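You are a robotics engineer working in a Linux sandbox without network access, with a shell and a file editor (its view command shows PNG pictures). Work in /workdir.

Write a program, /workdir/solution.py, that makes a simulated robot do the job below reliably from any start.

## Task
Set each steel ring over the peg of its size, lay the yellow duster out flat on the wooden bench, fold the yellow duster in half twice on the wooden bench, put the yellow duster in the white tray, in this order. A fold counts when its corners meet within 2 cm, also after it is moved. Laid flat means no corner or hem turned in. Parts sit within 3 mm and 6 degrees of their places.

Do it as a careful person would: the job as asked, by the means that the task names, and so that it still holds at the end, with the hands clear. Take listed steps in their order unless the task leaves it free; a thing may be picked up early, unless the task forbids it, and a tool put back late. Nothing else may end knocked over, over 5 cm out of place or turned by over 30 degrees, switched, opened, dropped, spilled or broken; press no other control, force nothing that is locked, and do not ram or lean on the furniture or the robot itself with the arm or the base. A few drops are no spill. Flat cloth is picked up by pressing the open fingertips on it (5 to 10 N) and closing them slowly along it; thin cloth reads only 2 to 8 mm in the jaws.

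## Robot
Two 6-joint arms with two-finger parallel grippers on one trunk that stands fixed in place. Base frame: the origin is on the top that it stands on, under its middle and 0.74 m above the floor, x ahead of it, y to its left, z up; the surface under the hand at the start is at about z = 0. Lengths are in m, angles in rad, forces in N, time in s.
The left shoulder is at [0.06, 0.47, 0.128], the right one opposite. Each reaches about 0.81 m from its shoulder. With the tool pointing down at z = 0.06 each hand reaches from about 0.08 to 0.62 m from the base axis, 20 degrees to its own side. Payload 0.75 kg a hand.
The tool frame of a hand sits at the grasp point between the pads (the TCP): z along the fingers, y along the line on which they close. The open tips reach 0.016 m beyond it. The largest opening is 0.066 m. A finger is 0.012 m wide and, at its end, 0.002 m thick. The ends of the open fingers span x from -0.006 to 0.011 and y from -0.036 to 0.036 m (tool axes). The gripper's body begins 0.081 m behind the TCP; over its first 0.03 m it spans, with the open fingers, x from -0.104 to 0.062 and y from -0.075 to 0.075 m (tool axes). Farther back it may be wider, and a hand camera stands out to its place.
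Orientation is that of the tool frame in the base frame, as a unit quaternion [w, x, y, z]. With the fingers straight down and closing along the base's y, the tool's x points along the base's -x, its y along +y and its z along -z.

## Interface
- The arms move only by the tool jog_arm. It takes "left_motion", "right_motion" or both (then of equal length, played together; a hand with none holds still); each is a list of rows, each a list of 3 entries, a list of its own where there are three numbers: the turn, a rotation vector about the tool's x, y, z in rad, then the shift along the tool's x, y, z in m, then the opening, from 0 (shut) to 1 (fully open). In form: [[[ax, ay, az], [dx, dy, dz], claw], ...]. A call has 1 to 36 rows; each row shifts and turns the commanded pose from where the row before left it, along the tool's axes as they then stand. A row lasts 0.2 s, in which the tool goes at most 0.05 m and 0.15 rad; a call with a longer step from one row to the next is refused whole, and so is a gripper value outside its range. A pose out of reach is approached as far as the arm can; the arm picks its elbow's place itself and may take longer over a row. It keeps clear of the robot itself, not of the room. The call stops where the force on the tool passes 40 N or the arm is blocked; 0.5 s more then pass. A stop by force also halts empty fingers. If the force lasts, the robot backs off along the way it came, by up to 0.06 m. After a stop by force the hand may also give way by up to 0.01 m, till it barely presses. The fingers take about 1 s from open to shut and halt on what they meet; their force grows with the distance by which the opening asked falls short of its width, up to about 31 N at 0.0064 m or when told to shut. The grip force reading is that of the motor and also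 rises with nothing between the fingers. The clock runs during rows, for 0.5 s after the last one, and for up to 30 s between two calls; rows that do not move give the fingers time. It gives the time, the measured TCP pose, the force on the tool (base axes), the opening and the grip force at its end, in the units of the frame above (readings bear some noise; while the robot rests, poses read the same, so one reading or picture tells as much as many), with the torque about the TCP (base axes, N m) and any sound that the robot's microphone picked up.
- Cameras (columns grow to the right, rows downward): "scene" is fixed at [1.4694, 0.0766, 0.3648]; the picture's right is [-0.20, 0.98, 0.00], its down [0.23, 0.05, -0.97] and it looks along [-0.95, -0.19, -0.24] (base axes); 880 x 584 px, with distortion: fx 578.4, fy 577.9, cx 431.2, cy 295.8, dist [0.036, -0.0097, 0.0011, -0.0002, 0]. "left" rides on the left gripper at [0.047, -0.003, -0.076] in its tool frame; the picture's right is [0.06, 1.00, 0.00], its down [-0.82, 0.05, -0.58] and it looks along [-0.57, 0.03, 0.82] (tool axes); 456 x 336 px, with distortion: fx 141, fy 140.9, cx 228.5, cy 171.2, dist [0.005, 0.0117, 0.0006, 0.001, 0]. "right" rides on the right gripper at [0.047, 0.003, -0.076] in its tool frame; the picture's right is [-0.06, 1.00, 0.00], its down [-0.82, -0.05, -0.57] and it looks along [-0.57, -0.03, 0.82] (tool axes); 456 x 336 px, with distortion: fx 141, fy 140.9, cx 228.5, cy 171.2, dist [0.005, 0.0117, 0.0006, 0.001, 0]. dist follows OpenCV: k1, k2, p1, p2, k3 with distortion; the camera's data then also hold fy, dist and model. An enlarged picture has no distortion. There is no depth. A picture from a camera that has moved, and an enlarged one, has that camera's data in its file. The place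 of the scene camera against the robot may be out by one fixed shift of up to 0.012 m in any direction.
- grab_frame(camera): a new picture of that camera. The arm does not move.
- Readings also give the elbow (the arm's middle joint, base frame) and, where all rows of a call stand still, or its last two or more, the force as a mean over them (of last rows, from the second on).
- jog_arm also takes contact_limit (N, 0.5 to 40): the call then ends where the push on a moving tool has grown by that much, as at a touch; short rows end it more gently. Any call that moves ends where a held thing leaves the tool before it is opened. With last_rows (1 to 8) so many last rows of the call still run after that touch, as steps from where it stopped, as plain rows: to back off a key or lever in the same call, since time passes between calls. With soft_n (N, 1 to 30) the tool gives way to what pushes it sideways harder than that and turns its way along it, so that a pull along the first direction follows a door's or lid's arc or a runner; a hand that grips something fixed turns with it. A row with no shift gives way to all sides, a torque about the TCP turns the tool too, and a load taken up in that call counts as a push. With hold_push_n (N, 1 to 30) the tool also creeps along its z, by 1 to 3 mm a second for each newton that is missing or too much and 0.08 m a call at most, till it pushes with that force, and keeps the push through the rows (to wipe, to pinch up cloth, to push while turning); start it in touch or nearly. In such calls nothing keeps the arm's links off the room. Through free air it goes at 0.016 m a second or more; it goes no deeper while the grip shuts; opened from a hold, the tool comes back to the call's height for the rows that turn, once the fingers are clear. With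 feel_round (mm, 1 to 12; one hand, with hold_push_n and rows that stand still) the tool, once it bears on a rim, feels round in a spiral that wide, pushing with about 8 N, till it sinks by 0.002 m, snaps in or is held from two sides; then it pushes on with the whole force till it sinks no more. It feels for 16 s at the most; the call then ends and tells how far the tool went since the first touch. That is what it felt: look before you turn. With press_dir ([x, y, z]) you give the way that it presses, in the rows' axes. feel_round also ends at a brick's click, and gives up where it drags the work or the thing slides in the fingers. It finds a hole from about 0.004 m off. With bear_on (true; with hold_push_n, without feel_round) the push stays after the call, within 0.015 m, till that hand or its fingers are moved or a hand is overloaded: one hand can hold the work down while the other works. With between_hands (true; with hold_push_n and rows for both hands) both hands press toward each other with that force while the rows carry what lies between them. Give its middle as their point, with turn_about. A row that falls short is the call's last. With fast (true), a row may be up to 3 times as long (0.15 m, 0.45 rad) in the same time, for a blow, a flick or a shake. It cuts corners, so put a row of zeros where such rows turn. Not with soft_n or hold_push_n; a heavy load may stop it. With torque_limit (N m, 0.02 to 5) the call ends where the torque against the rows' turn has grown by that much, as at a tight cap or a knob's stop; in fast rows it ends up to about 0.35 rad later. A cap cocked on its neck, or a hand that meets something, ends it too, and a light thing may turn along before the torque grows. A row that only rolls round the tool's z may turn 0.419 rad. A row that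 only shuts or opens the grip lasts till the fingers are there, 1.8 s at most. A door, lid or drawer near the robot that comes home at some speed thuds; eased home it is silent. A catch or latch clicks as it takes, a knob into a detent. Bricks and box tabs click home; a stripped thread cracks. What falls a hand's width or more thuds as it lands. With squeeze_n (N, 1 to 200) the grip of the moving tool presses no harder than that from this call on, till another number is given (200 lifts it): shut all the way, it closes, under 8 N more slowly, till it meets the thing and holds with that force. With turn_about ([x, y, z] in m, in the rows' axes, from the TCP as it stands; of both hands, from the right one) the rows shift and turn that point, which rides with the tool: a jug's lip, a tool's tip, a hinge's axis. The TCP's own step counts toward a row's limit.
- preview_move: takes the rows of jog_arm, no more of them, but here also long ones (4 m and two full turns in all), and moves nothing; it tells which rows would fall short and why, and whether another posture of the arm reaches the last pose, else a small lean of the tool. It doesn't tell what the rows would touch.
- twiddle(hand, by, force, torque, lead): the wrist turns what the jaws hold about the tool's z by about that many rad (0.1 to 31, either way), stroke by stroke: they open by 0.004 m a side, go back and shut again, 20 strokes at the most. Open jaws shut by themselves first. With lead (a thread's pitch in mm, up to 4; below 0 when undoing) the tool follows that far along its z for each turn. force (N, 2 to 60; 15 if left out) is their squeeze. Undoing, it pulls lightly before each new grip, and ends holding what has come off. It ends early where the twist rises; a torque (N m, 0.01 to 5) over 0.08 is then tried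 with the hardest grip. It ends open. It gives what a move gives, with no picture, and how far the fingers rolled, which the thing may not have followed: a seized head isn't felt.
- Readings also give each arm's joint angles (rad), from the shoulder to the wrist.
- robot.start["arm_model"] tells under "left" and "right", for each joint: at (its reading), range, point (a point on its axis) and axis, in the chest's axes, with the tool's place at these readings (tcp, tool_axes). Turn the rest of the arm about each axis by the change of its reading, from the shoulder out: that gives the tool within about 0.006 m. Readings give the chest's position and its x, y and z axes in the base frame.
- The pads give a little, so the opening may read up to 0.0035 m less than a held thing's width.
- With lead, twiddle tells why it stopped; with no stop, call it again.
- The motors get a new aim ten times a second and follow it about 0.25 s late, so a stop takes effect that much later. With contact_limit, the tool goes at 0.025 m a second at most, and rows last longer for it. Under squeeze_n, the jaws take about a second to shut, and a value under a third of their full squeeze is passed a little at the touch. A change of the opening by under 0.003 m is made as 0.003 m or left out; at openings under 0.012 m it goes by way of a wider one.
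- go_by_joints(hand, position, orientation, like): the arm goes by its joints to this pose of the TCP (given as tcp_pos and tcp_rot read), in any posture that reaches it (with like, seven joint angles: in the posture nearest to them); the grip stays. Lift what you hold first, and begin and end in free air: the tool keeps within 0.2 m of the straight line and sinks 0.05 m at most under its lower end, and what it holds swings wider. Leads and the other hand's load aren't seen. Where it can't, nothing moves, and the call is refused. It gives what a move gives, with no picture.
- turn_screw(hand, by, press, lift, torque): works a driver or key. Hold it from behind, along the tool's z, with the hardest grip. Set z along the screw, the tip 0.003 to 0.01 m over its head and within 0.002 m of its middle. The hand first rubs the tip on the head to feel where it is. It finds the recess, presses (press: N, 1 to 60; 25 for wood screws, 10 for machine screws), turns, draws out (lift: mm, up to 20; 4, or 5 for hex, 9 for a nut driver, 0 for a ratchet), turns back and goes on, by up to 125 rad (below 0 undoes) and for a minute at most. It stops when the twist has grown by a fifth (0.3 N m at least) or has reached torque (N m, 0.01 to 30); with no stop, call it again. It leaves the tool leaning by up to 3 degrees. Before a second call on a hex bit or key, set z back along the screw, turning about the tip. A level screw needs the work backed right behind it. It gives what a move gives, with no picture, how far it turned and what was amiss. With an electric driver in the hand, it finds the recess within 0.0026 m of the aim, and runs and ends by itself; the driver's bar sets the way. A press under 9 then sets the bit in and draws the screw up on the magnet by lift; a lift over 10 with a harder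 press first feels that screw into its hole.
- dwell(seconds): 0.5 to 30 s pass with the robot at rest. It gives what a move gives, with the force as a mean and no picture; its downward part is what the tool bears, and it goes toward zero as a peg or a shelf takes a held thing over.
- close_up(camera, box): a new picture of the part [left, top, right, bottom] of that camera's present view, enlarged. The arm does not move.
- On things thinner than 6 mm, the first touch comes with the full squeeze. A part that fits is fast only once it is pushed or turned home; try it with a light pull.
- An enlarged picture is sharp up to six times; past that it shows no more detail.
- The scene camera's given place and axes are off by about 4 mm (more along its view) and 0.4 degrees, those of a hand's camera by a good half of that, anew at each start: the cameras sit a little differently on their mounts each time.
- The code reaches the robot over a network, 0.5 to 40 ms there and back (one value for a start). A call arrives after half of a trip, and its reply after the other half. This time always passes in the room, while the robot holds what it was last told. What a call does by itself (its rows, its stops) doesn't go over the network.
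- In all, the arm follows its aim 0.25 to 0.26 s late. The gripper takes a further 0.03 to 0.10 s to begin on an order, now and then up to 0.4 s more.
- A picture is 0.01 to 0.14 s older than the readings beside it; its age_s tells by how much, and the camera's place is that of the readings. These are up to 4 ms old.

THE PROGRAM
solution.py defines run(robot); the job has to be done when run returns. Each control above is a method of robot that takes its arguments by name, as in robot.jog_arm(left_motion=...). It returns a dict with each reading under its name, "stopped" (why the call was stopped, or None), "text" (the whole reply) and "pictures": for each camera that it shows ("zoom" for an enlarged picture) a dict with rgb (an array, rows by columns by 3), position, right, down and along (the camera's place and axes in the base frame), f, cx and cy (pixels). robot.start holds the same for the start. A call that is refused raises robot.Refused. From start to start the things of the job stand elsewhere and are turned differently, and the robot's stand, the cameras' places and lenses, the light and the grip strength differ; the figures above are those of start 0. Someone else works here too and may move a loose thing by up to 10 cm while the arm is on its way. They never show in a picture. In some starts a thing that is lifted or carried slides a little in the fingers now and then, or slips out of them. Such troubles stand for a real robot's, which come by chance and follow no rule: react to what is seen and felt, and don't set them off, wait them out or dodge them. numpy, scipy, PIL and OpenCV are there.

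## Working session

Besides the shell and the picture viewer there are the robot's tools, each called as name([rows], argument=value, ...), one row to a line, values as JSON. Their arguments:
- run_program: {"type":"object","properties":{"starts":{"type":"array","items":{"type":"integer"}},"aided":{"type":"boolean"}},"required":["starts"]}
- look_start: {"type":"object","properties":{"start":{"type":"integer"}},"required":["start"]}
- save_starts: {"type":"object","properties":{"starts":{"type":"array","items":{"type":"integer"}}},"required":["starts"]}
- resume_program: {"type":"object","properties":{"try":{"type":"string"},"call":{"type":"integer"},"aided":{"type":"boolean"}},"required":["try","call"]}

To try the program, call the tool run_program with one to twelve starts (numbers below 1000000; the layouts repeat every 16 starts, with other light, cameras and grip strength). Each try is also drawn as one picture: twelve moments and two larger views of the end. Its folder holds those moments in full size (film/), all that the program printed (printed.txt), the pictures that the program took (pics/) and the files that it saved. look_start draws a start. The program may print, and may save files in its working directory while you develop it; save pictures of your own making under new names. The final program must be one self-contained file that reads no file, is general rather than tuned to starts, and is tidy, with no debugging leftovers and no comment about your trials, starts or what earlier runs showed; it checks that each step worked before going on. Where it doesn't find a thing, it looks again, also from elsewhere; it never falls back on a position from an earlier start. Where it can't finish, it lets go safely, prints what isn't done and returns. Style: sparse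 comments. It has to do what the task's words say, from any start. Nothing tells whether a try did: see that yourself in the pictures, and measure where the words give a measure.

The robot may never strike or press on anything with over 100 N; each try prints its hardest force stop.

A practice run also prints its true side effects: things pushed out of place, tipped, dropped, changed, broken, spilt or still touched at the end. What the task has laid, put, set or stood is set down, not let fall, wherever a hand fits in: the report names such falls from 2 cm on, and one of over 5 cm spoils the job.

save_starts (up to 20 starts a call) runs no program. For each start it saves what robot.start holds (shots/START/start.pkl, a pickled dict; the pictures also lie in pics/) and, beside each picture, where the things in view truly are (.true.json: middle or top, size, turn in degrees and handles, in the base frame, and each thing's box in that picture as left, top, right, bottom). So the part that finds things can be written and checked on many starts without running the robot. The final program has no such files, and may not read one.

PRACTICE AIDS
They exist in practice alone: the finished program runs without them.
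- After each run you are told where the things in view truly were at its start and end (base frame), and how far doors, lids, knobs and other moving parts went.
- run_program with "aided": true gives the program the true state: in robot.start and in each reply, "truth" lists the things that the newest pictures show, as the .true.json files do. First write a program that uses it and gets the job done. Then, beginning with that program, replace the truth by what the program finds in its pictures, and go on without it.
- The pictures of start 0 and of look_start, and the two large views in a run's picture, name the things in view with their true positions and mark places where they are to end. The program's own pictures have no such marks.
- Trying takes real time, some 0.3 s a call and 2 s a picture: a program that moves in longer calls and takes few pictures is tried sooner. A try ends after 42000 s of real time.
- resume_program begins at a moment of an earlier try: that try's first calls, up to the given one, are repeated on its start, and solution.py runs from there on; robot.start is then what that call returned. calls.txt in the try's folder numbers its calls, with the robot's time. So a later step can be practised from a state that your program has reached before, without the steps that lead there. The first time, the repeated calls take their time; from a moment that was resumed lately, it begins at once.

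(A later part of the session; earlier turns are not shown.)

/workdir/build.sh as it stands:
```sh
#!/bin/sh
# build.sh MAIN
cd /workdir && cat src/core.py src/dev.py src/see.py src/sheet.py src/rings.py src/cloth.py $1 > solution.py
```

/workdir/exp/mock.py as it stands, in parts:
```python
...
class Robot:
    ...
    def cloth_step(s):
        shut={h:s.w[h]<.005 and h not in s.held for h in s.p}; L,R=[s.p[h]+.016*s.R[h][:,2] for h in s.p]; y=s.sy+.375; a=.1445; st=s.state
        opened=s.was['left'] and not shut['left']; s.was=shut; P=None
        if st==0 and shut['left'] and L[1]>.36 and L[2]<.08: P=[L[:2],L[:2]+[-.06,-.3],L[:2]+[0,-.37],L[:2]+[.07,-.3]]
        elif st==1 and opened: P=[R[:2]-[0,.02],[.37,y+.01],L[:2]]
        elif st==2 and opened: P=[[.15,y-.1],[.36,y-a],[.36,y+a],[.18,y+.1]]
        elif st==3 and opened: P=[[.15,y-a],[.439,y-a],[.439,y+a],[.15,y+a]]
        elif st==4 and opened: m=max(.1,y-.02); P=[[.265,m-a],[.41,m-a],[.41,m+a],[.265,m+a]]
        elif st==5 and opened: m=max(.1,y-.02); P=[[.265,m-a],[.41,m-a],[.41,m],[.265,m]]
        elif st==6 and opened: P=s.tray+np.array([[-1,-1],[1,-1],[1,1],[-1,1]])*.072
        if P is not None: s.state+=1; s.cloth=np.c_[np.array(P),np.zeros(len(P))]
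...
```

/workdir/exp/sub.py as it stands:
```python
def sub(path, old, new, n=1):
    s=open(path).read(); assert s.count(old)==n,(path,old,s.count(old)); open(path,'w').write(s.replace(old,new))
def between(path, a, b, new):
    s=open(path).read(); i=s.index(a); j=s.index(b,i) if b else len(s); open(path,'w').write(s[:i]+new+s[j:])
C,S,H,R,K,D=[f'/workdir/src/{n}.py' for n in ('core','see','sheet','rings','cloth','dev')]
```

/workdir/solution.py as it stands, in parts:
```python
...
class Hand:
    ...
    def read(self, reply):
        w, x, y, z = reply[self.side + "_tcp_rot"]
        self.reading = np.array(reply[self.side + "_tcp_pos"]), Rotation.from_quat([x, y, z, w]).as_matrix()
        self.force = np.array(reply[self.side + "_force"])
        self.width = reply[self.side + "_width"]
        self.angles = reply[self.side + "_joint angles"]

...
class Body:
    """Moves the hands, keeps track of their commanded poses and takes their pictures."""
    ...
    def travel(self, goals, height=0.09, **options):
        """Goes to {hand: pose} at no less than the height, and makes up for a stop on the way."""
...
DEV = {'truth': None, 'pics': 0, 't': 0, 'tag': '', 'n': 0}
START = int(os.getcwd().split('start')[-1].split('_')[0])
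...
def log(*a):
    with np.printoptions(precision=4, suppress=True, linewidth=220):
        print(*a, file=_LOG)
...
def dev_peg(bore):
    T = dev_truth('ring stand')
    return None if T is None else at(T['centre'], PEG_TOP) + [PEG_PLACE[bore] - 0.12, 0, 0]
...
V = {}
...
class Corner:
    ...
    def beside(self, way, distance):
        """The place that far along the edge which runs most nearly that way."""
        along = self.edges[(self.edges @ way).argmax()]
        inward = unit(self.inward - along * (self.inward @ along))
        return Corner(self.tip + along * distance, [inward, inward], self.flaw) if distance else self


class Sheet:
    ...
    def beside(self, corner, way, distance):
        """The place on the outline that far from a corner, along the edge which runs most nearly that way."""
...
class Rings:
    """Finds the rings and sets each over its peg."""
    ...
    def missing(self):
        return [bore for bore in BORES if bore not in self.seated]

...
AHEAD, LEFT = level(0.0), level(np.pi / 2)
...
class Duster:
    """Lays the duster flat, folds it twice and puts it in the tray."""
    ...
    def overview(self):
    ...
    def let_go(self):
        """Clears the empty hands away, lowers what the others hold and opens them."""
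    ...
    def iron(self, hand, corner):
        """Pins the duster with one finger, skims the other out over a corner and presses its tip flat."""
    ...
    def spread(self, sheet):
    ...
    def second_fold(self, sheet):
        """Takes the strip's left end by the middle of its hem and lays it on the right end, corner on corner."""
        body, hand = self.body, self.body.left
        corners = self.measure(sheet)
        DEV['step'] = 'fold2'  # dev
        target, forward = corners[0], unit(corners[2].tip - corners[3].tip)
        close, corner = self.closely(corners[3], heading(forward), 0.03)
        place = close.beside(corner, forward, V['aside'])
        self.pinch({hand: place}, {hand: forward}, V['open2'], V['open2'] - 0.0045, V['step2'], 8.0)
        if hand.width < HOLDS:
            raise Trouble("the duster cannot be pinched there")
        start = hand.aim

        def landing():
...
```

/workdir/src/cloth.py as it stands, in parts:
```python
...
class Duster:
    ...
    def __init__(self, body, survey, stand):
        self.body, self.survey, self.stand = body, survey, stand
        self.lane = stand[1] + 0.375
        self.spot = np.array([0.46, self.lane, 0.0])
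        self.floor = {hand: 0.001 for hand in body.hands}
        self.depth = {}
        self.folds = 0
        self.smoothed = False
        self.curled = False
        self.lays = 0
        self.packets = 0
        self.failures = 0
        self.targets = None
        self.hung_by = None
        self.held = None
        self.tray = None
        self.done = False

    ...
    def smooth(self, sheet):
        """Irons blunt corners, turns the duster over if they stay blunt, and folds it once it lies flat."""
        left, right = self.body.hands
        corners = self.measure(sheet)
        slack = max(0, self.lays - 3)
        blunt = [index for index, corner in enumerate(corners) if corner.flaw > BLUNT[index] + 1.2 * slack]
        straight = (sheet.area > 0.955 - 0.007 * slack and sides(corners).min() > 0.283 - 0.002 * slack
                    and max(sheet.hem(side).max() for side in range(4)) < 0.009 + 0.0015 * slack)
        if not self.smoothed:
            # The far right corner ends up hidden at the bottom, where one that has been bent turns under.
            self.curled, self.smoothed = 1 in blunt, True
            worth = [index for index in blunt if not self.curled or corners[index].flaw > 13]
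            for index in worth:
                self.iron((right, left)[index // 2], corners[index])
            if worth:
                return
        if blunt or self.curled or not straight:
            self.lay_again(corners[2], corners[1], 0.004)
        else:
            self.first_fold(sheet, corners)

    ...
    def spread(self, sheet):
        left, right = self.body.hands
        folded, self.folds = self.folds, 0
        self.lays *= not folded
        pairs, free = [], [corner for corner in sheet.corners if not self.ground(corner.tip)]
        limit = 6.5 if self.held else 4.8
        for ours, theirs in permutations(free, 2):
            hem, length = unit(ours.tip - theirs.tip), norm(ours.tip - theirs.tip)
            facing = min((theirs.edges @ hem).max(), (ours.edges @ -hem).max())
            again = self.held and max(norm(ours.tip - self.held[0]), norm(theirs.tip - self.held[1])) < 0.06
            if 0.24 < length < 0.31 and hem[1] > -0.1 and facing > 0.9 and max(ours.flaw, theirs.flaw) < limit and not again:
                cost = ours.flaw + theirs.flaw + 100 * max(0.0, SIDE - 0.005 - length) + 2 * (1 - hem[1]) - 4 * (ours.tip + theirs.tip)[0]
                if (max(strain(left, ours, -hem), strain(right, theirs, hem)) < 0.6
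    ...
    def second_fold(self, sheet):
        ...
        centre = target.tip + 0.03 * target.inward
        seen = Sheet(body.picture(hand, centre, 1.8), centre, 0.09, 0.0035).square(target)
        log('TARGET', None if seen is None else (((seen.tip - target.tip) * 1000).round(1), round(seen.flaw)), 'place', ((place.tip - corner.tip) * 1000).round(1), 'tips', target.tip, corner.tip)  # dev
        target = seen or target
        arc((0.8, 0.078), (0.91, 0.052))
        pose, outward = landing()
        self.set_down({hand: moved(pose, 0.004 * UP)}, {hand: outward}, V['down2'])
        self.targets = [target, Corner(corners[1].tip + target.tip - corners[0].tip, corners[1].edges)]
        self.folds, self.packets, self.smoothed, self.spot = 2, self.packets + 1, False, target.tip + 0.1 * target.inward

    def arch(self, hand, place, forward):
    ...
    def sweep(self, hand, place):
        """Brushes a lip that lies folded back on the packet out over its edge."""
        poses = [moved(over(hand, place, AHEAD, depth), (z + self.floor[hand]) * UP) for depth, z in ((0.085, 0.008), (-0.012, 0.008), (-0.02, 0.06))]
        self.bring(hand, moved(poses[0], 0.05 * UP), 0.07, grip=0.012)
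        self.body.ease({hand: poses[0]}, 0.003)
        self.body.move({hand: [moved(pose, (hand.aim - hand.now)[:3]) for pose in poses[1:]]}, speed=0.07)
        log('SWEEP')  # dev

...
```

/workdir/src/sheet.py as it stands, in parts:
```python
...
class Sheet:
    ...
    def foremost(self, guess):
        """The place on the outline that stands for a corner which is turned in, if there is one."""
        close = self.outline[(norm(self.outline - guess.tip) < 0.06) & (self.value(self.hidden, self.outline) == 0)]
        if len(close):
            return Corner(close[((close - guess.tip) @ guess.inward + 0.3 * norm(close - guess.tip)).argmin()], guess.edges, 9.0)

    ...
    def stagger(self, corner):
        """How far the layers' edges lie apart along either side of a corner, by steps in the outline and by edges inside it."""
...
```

```bash
cd /workdir; python3 - <<'E'
exec(open('/workdir/exp/sub.py').read())
sub(K,'''        self.lays *= not folded
''','''        if folded:
            self.lays = 0
''')
sub(K,'''        self.curled = False
''','''        self.swept = False
        self.curled = False
''')
sub(K,'''        if not self.smoothed:
            self.smoothed = True
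            if stagger[0] > 0.03:
                self.sweep(hand, self.targets[0].beside(AHEAD, 0.035))
            else:
                self.iron(hand, corner)
''','''        if stagger[0] > 0.03 and not self.swept:
            self.swept = True
            self.sweep(hand, self.targets[0].beside(AHEAD, 0.035))
        elif not self.smoothed:
            self.smoothed = True
            self.iron(hand, corner)
''')
sub(K,'''        self.folds, self.packets, self.smoothed, self.spot = 2, self.packets + 1, False, target.tip + 0.1 * target.inward
''','''        self.folds, self.packets, self.spot = 2, self.packets + 1, target.tip + 0.1 * target.inward
        self.swept = self.smoothed = False
''')
sub(K,'''        DEV['step'] = 'fold2'  # dev
''','''        DEV['step'] = 'fold2'; variant()  # dev
''')
sub(H,"        if len(close):\n","        if len(close) and guess.flaw > 8:\n")
E
cat > src/main.py <<'E'


def run(robot):
    body = Body(robot)
    rings = Rings(body)
    rings.run()
    undone = [f"the {bore} mm ring is not on its peg" for bore in rings.missing()]
    duster = rings.stand and Duster(body, rings.survey, rings.stand.place)
    if duster:
        duster.run()
    if not (duster and duster.done):
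        undone.append("the duster does not lie folded in the tray")
    for hand in body.hands:
        with suppress(Trouble):
            body.travel({hand: hand.rest})
    print("Not done: " + "; ".join(undone) if undone else "The job is done.")
E
cat > exp/m1.py <<'E'

ORDER = [144, 145, 146, 147, 152, 153, 154, 155, 156, 157, 158, 159]
def variant():
    i = (ORDER.index(START) if START in ORDER else 0) + 7 * DEV.setdefault('k', 0); DEV['k'] += 1
    V.update(zip(('open1', 'pin1', 'open2'), ((0.036, 0.04, 0.046), (0.042, 0.046, 0.046), (0.04, 0.045, 0.042))[i % 3]), down2=('wipe', 'long')[i // 3 % 2])
    log('V', V)
def run(robot):
    body = Body(robot); DEV['truth'] = robot.start.get('truth'); DEV['limit'] = 128 * 60
    rings = Rings(body)
    try:
        DEV['simlimit'] = 450
        try: rings.run()
        except Exception: log(traceback.format_exc()); print(traceback.format_exc()[-150:])
        DEV['simlimit'] = 1e9
        log('SEATED', rings.seated, DEV['t'], 'OFF', None if dev_peg(30) is None or rings.stand is None else rings.stand.place[:3] - dev_peg(30))
        duster = Duster(body, rings.survey, rings.stand.place if rings.stand else np.array([0.41, -0.3]))
        for cycle in range(5):
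            duster.done = False; duster.packets = 0
            if cycle:
                try: duster.spread(duster.overview())
                except Trouble as trouble: log('TROUBLE', trouble); duster.let_go()
            duster.run(); log('DONE', duster.done, DEV['t'])
            if time.time() - _T0 > 95 * 60 or DEV.get('once'): break
    except SystemExit: pass
    except Exception: log(traceback.format_exc()); print(traceback.format_exc()[-150:])
E
sh build.sh exp/m1.py; python3 -m pyflakes solution.py 2>/dev/null | head; python3 exp/mock.py 144 153; grep -v '^  ' /tmp/mock/000_start153/log.txt | tail -32 | cut -c1-220
```

```text
144 time 2837 calls 1898 pics 481 cpu 46 rings 6 cloth state 7
153 time 2891 calls 1885 pics 478 cpu 46 rings 6 cloth state 7
PINCH first left 36 step 1.3 off [ 0.  -0.   1.3] roll 0/-36 tilt 0.12 F 12.0 w 3.5 OK
TROUBLE the duster is not to be seen
SHEET t=2687 folds 0 sm 1 area 0.242 True box [145. 143.] sides [143. 142. 143. 142.] blunt [2, 2, 1, 0] all [(525, 397, 6.3), (668, 395, 5.4), (667, 537, 4.7), (524, 537, 4.5)]
DUSTER sheet open 0.27 top 0.052 own [[486, 109, 1], [410, 197, 1], [433, 237, 3], [566, 216, 3]] sides [116  46 135 134] diag [139 157]
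PINCH middle left 55 off [ 0.  -0.  -0.9] roll 0/0 tilt 0.00 F 12.0 w 3.5 OK
SHEET t=2715 folds 0 sm 1 area 0.243 True box [145. 143.] sides [144. 142. 143. 142.] blunt [2, 2, 1, 0] all [(524, 396, 5.4), (668, 395, 4.7), (667, 537, 5.1), (524, 538, 4.8)]
DUSTER sheet open 0.27 top 0.052 own [[486, 109, 1], [410, 197, 1], [433, 237, 3], [566, 216, 3]] sides [116  46 135 134] diag [139 157]
TIP take first left [668. 537.] moved [-0.  2.] in -134 flaw 4.5 [0.1 0.3 0.  0.1 4.  0. ]
PINCH first left 36 step 1.3 off [ 0.  -0.  -0.4] roll 0/-36 tilt 0.12 F 12.0 w 3.5 OK
TROUBLE the duster is not to be seen
SHEET t=2747 folds 0 sm 1 area 0.243 True box [145. 143.] sides [143. 142. 143. 142.] blunt [2, 2, 1, 0] all [(525, 396, 5.4), (668, 395, 5.4), (667, 537, 4.8), (524, 536, 4.9)]
DUSTER sheet open 0.27 top 0.052 own [[486, 109, 1], [410, 197, 1], [433, 237, 3], [566, 216, 3]] sides [116  46 135 134] diag [139 157]
TIP take first left [668. 537.] moved [-0.  1.] in -135 flaw 4.1 [0.  0.  0.  0.1 4.  0. ]
PINCH first left 36 step 1.3 off [ 0.  -0.   0.3] roll 0/-36 tilt 0.12 F 12.0 w 3.5 OK
TROUBLE the duster is not to be seen
SHEET t=2777 folds 0 sm 1 area 0.243 True box [145. 143.] sides [143. 142. 143. 142.] blunt [1, 2, 1, 0] all [(525, 397, 6.3), (668, 395, 4.7), (667, 537, 5.2), (524, 538, 5.0)]
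DUSTER sheet open 0.27 top 0.052 own [[486, 109, 1], [410, 197, 1], [433, 237, 3], [566, 216, 3]] sides [116  46 135 134] diag [139 157]
PINCH middle left 55 off [ 0. -0.  1.] roll 0/0 tilt 0.00 F 12.0 w 3.5 OK
SHEET t=2806 folds 0 sm 1 area 0.243 True box [145. 143.] sides [144. 142. 143. 142.] blunt [3, 2, 1, 0] all [(524, 398, 5.8), (668, 395, 4.7), (667, 537, 4.9), (524, 537, 4.5)]
DUSTER sheet open 0.27 top 0.052 own [[486, 109, 1], [410, 197, 1], [433, 237, 3], [566, 216, 3]] sides [116  46 135 134] diag [139 157]
TIP take first left [667. 537.] moved [1. 1.] in -135 flaw 4.4 [0.  0.  0.  0.4 4.  0. ]
PINCH first left 36 step 1.3 off [ 0. -0.  1.] roll 0/-36 tilt 0.12 F 12.0 w 3.5 OK
TROUBLE the duster is not to be seen
SHEET t=2836 folds 0 sm 1 area 0.242 True box [145. 143.] sides [143. 142. 143. 142.] blunt [1, 2, 1, 0] all [(524, 397, 5.2), (668, 395, 4.7), (668, 537, 4.7), (524, 538, 5.1)]
DUSTER sheet open 0.27 top 0.052 own [[486, 109, 1], [410, 197, 1], [433, 237, 3], [566, 216, 3]] sides [116  46 135 134] diag [139 157]
TIP take first left [668. 537.] moved [-0.  1.] in -135 flaw 4.1 [0.  0.  0.  0.1 4.  0. ]
PINCH first left 36 step 1.3 off [ 0.  -0.  -0.7] roll 0/-36 tilt 0.12 F 12.0 w 3.5 OK
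TROUBLE the duster is not to be seen
SHEET t=2868 folds 0 sm 1 area 0.243 True box [145. 143.] sides [144. 142. 143. 142.] blunt [3, 2, 1, 0] all [(525, 396, 5.4), (668, 395, 4.7), (667, 537, 4.7), (524, 538, 4.9)]
DUSTER sheet open 0.27 top 0.052 own [[486, 109, 1], [410, 197, 1], [433, 237, 3], [566, 216, 3]] sides [116  46 135 134] diag [139 157]
PINCH middle left 55 off [ 0. -0.  0.] roll 0/0 tilt 0.00 F 12.0 w 3.5 OK
DONE False 2890.6999999999957
```

```bash
cd /workdir; grep -n 'REJECT\|excess\|fold2\|stow\|Traceback' /tmp/mock/000_start153/log.txt | grep -v '  pic' | head -20 | cut -c1-260
```

```text
508:PINCH fold2 left 40 arch off [ 0.  -0.   1.1] roll 0/-0 tilt 0.00 F 12.0 w 3.5 OK
521:PINCH fold2 left 42 step 1.8 off [ 0.  -0.   0.7] roll 0/-43 tilt 0.00 F 12.0 w 3.5 OK
525:PACKET fold2 mid own [[486, 109, 1], [410, 197, 1], [433, 237, 3], [566, 216, 3]] spread 157 open 0.27 top 0.052
531:DOWN fold2 left [ 0. -0.  0.] [0 0 0] w 3.5
533:DUSTER down fold2 open 0.27 top 0.052 own [[486, 109, 1], [410, 197, 1], [433, 237, 3], [566, 216, 3]] sides [116  46 135 134] diag [139 157]
553:PACKET tidy laid own [[486, 109, 1], [410, 197, 1], [433, 237, 3], [566, 216, 3]] spread 157 open 0.27 top 0.052 excess [0, 0, 1, -259, -385, -231, 153, -4, -4, -4, -4] leeway 10.5
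576:PACKET tidy ironed own [[486, 109, 1], [410, 197, 1], [433, 237, 3], [566, 216, 3]] spread 157 open 0.27 top 0.052 excess [0, 0, 1, -259, -385, -232, 153, -4, -6, -4, -6] leeway 10.5
577:REJECT packet
```

```bash
cd /workdir; sed -i 's/elif st==5 and opened: m=/elif st==5 and opened and L[1]<s.sy+.35: m=/' exp/mock.py; python3 exp/mock.py 144 153; grep -v '^  ' /tmp/mock/000_start153/log.txt | tail -22 | cut -c1-240
```

```text
144 time 384 calls 368 pics 123 cpu 17 rings 6 cloth state 7
153 time 376 calls 357 pics 119 cpu 17 rings 6 cloth state 7
PINCH fold2 left 40 arch off [ 0.  -0.   1.1] roll 0/-0 tilt 0.00 F 12.0 w 3.5 OK
PINCH fold2 left 42 step 1.8 off [ 0.  -0.   0.7] roll 0/-43 tilt 0.00 F 12.0 w 3.5 OK
PACKET fold2 mid own [[486, 109, 1], [410, 197, 1], [433, 237, 3], [566, 216, 3]] spread 157 open 0.27 top 0.052
TARGET (array([0.3, 0.3, 0. ]), 1) place [75.  0.  0.] tips [0.2656 0.0112 0.    ] [0.2655 0.2994 0.    ]
DOWN fold2 left [ 0. -0.  0.] [0 0 0] w 3.5
DUSTER down fold2 open 0.27 top 0.052 own [[486, 109, 1], [410, 197, 1], [433, 237, 3], [566, 216, 3]] sides [116  46 135 134] diag [139 157]
SHEET t=322 folds 2 sm 0 area 0.243 True box [143. 143.] sides [143. 142. 143. 142.] blunt [1, 1, 1, 1] all [(266, 12, 0.1), (409, 12, 0.1), (407, 155, 0.5), (266, 153, 0.1)]
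DUSTER sheet open 0.27 top 0.052 own [[486, 109, 1], [410, 197, 1], [433, 237, 3], [566, 216, 3]] sides [116  46 135 134] diag [139 157]
PACKET tidy laid own [[486, 109, 1], [410, 197, 1], [433, 237, 3], [566, 216, 3]] spread 157 open 0.27 top 0.052 excess [0, 0, 1, 0, 0, 0, 0, -2, -4, -2, -4] leeway 10.5
IRON left [266.  11.] 1 off [ 0. -0.  2.] roll 0/-35 tilt 0.00 F 12.0 [ 0.  0. 12.] roll 0.06 0.06
TAMP own 1 z 1
SHEET t=337 folds 2 sm 1 area 0.243 True box [143. 142.] sides [143. 142. 143. 142.] blunt [1, 1, 2, 1] all [(266, 12, 0.1), (409, 12, 0.1), (409, 153, 0.4), (266, 153, 0.1)]
DUSTER sheet open 0.27 top 0.052 own [[486, 109, 1], [410, 197, 1], [433, 237, 3], [566, 216, 3]] sides [116  46 135 134] diag [139 157]
PACKET tidy ironed own [[486, 109, 1], [410, 197, 1], [433, 237, 3], [566, 216, 3]] spread 157 open 0.27 top 0.052 excess [0, 0, 1, 0, 0, 0, 0, -2, -4, -2, -4] leeway 10.5
PINCH stow left 66 off [ 0. -0.  2.] roll 0/0 tilt 0.00 F 12.0 w 3.5 OK
PACKET stow up own [[486, 109, 1], [410, 197, 1], [433, 237, 3], [566, 216, 3]] spread 157 open 0.27 top 0.052
DOWN stow left [ 0. -0.  0.] [0 0 0] w 3.5
DUSTER down stow open 0.27 top 0.052 own [[486, 109, 1], [410, 197, 1], [433, 237, 3], [566, 216, 3]] sides [116  46 135 134] diag [139 157]
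SHEET t=370 folds 2 sm 1 area 0.238 True box [142. 142.] sides [142. 140. 142. 140.] blunt [1, 1, 1, 1] all [(524, 397, 4.4), (666, 397, 4.4), (666, 538, 5.0), (524, 537, 4.3)]
DUSTER sheet open 0.27 top 0.052 own [[486, 109, 1], [410, 197, 1], [433, 237, 3], [566, 216, 3]] sides [116  46 135 134] diag [139 157]
PACKET check stowed own [[486, 109, 1], [410, 197, 1], [433, 237, 3], [566, 216, 3]] spread 157 open 0.27 top 0.052 excess [0, 1, 3] leeway 10.5
DONE True 375.5999999999995
```

```bash
cd /workdir; ls; wc -l solution.py src/*.py exp/m1.py
```

```text
build.sh
exp
pics
runs
shots
solution.py
src
start0
tools_m.py
  1993 solution.py
   638 src/cloth.py
   372 src/cloth_v2.py
   451 src/cloth_v3.py
   483 src/cloth_v4.py
   514 src/cloth_v5.py
   554 src/cloth_v6.py
   570 src/cloth_v7.py
   353 src/core.py
   152 src/core_old.py
   273 src/core_v1.py
   324 src/core_v5.py
   114 src/dev.py
   150 src/dev_v6.py
   131 src/dev_v7.py
    16 src/main.py
   370 src/rings.py
   312 src/rings_v1.py
   369 src/rings_v7.py
   300 src/see.py
   151 src/see_old.py
   291 src/see_v1.py
   193 src/sheet.py
   175 src/sheet_v7.py
    25 exp/m1.py
  9274 total
```

```bash
cd /workdir; cat build.sh; cat exp/m1.py; sh build.sh exp/m1.py; python3 -c "import ast;ast.parse(open('solution.py').read());print('ok')"
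```

```text
#!/bin/sh
# build.sh MAIN
cd /workdir && cat src/core.py src/dev.py src/see.py src/sheet.py src/rings.py src/cloth.py $1 > solution.py

ORDER = [144, 145, 146, 147, 152, 153, 154, 155, 156, 157, 158, 159]
def variant():
    i = (ORDER.index(START) if START in ORDER else 0) + 7 * DEV.setdefault('k', 0); DEV['k'] += 1
    V.update(zip(('open1', 'pin1', 'open2'), ((0.036, 0.04, 0.046), (0.042, 0.046, 0.046), (0.04, 0.045, 0.042))[i % 3]), down2=('wipe', 'long')[i // 3 % 2])
    log('V', V)
def run(robot):
    body = Body(robot); DEV['truth'] = robot.start.get('truth'); DEV['limit'] = 128 * 60
    rings = Rings(body)
    try:
        DEV['simlimit'] = 450
        try: rings.run()
        except Exception: log(traceback.format_exc()); print(traceback.format_exc()[-150:])
        DEV['simlimit'] = 1e9
        log('SEATED', rings.seated, DEV['t'], 'OFF', None if dev_peg(30) is None or rings.stand is None else rings.stand.place[:3] - dev_peg(30))
        duster = Duster(body, rings.survey, rings.stand.place if rings.stand else np.array([0.41, -0.3]))
        for cycle in range(5):
            duster.done = False; duster.packets = 0
            if cycle:
                try: duster.spread(duster.overview())
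                except Trouble as trouble: log('TROUBLE', trouble); duster.let_go()
            duster.run(); log('DONE', duster.done, DEV['t'])
            if time.time() - _T0 > 95 * 60 or DEV.get('once'): break
    except SystemExit: pass
    except Exception: log(traceback.format_exc()); print(traceback.format_exc()[-150:])
ok
```

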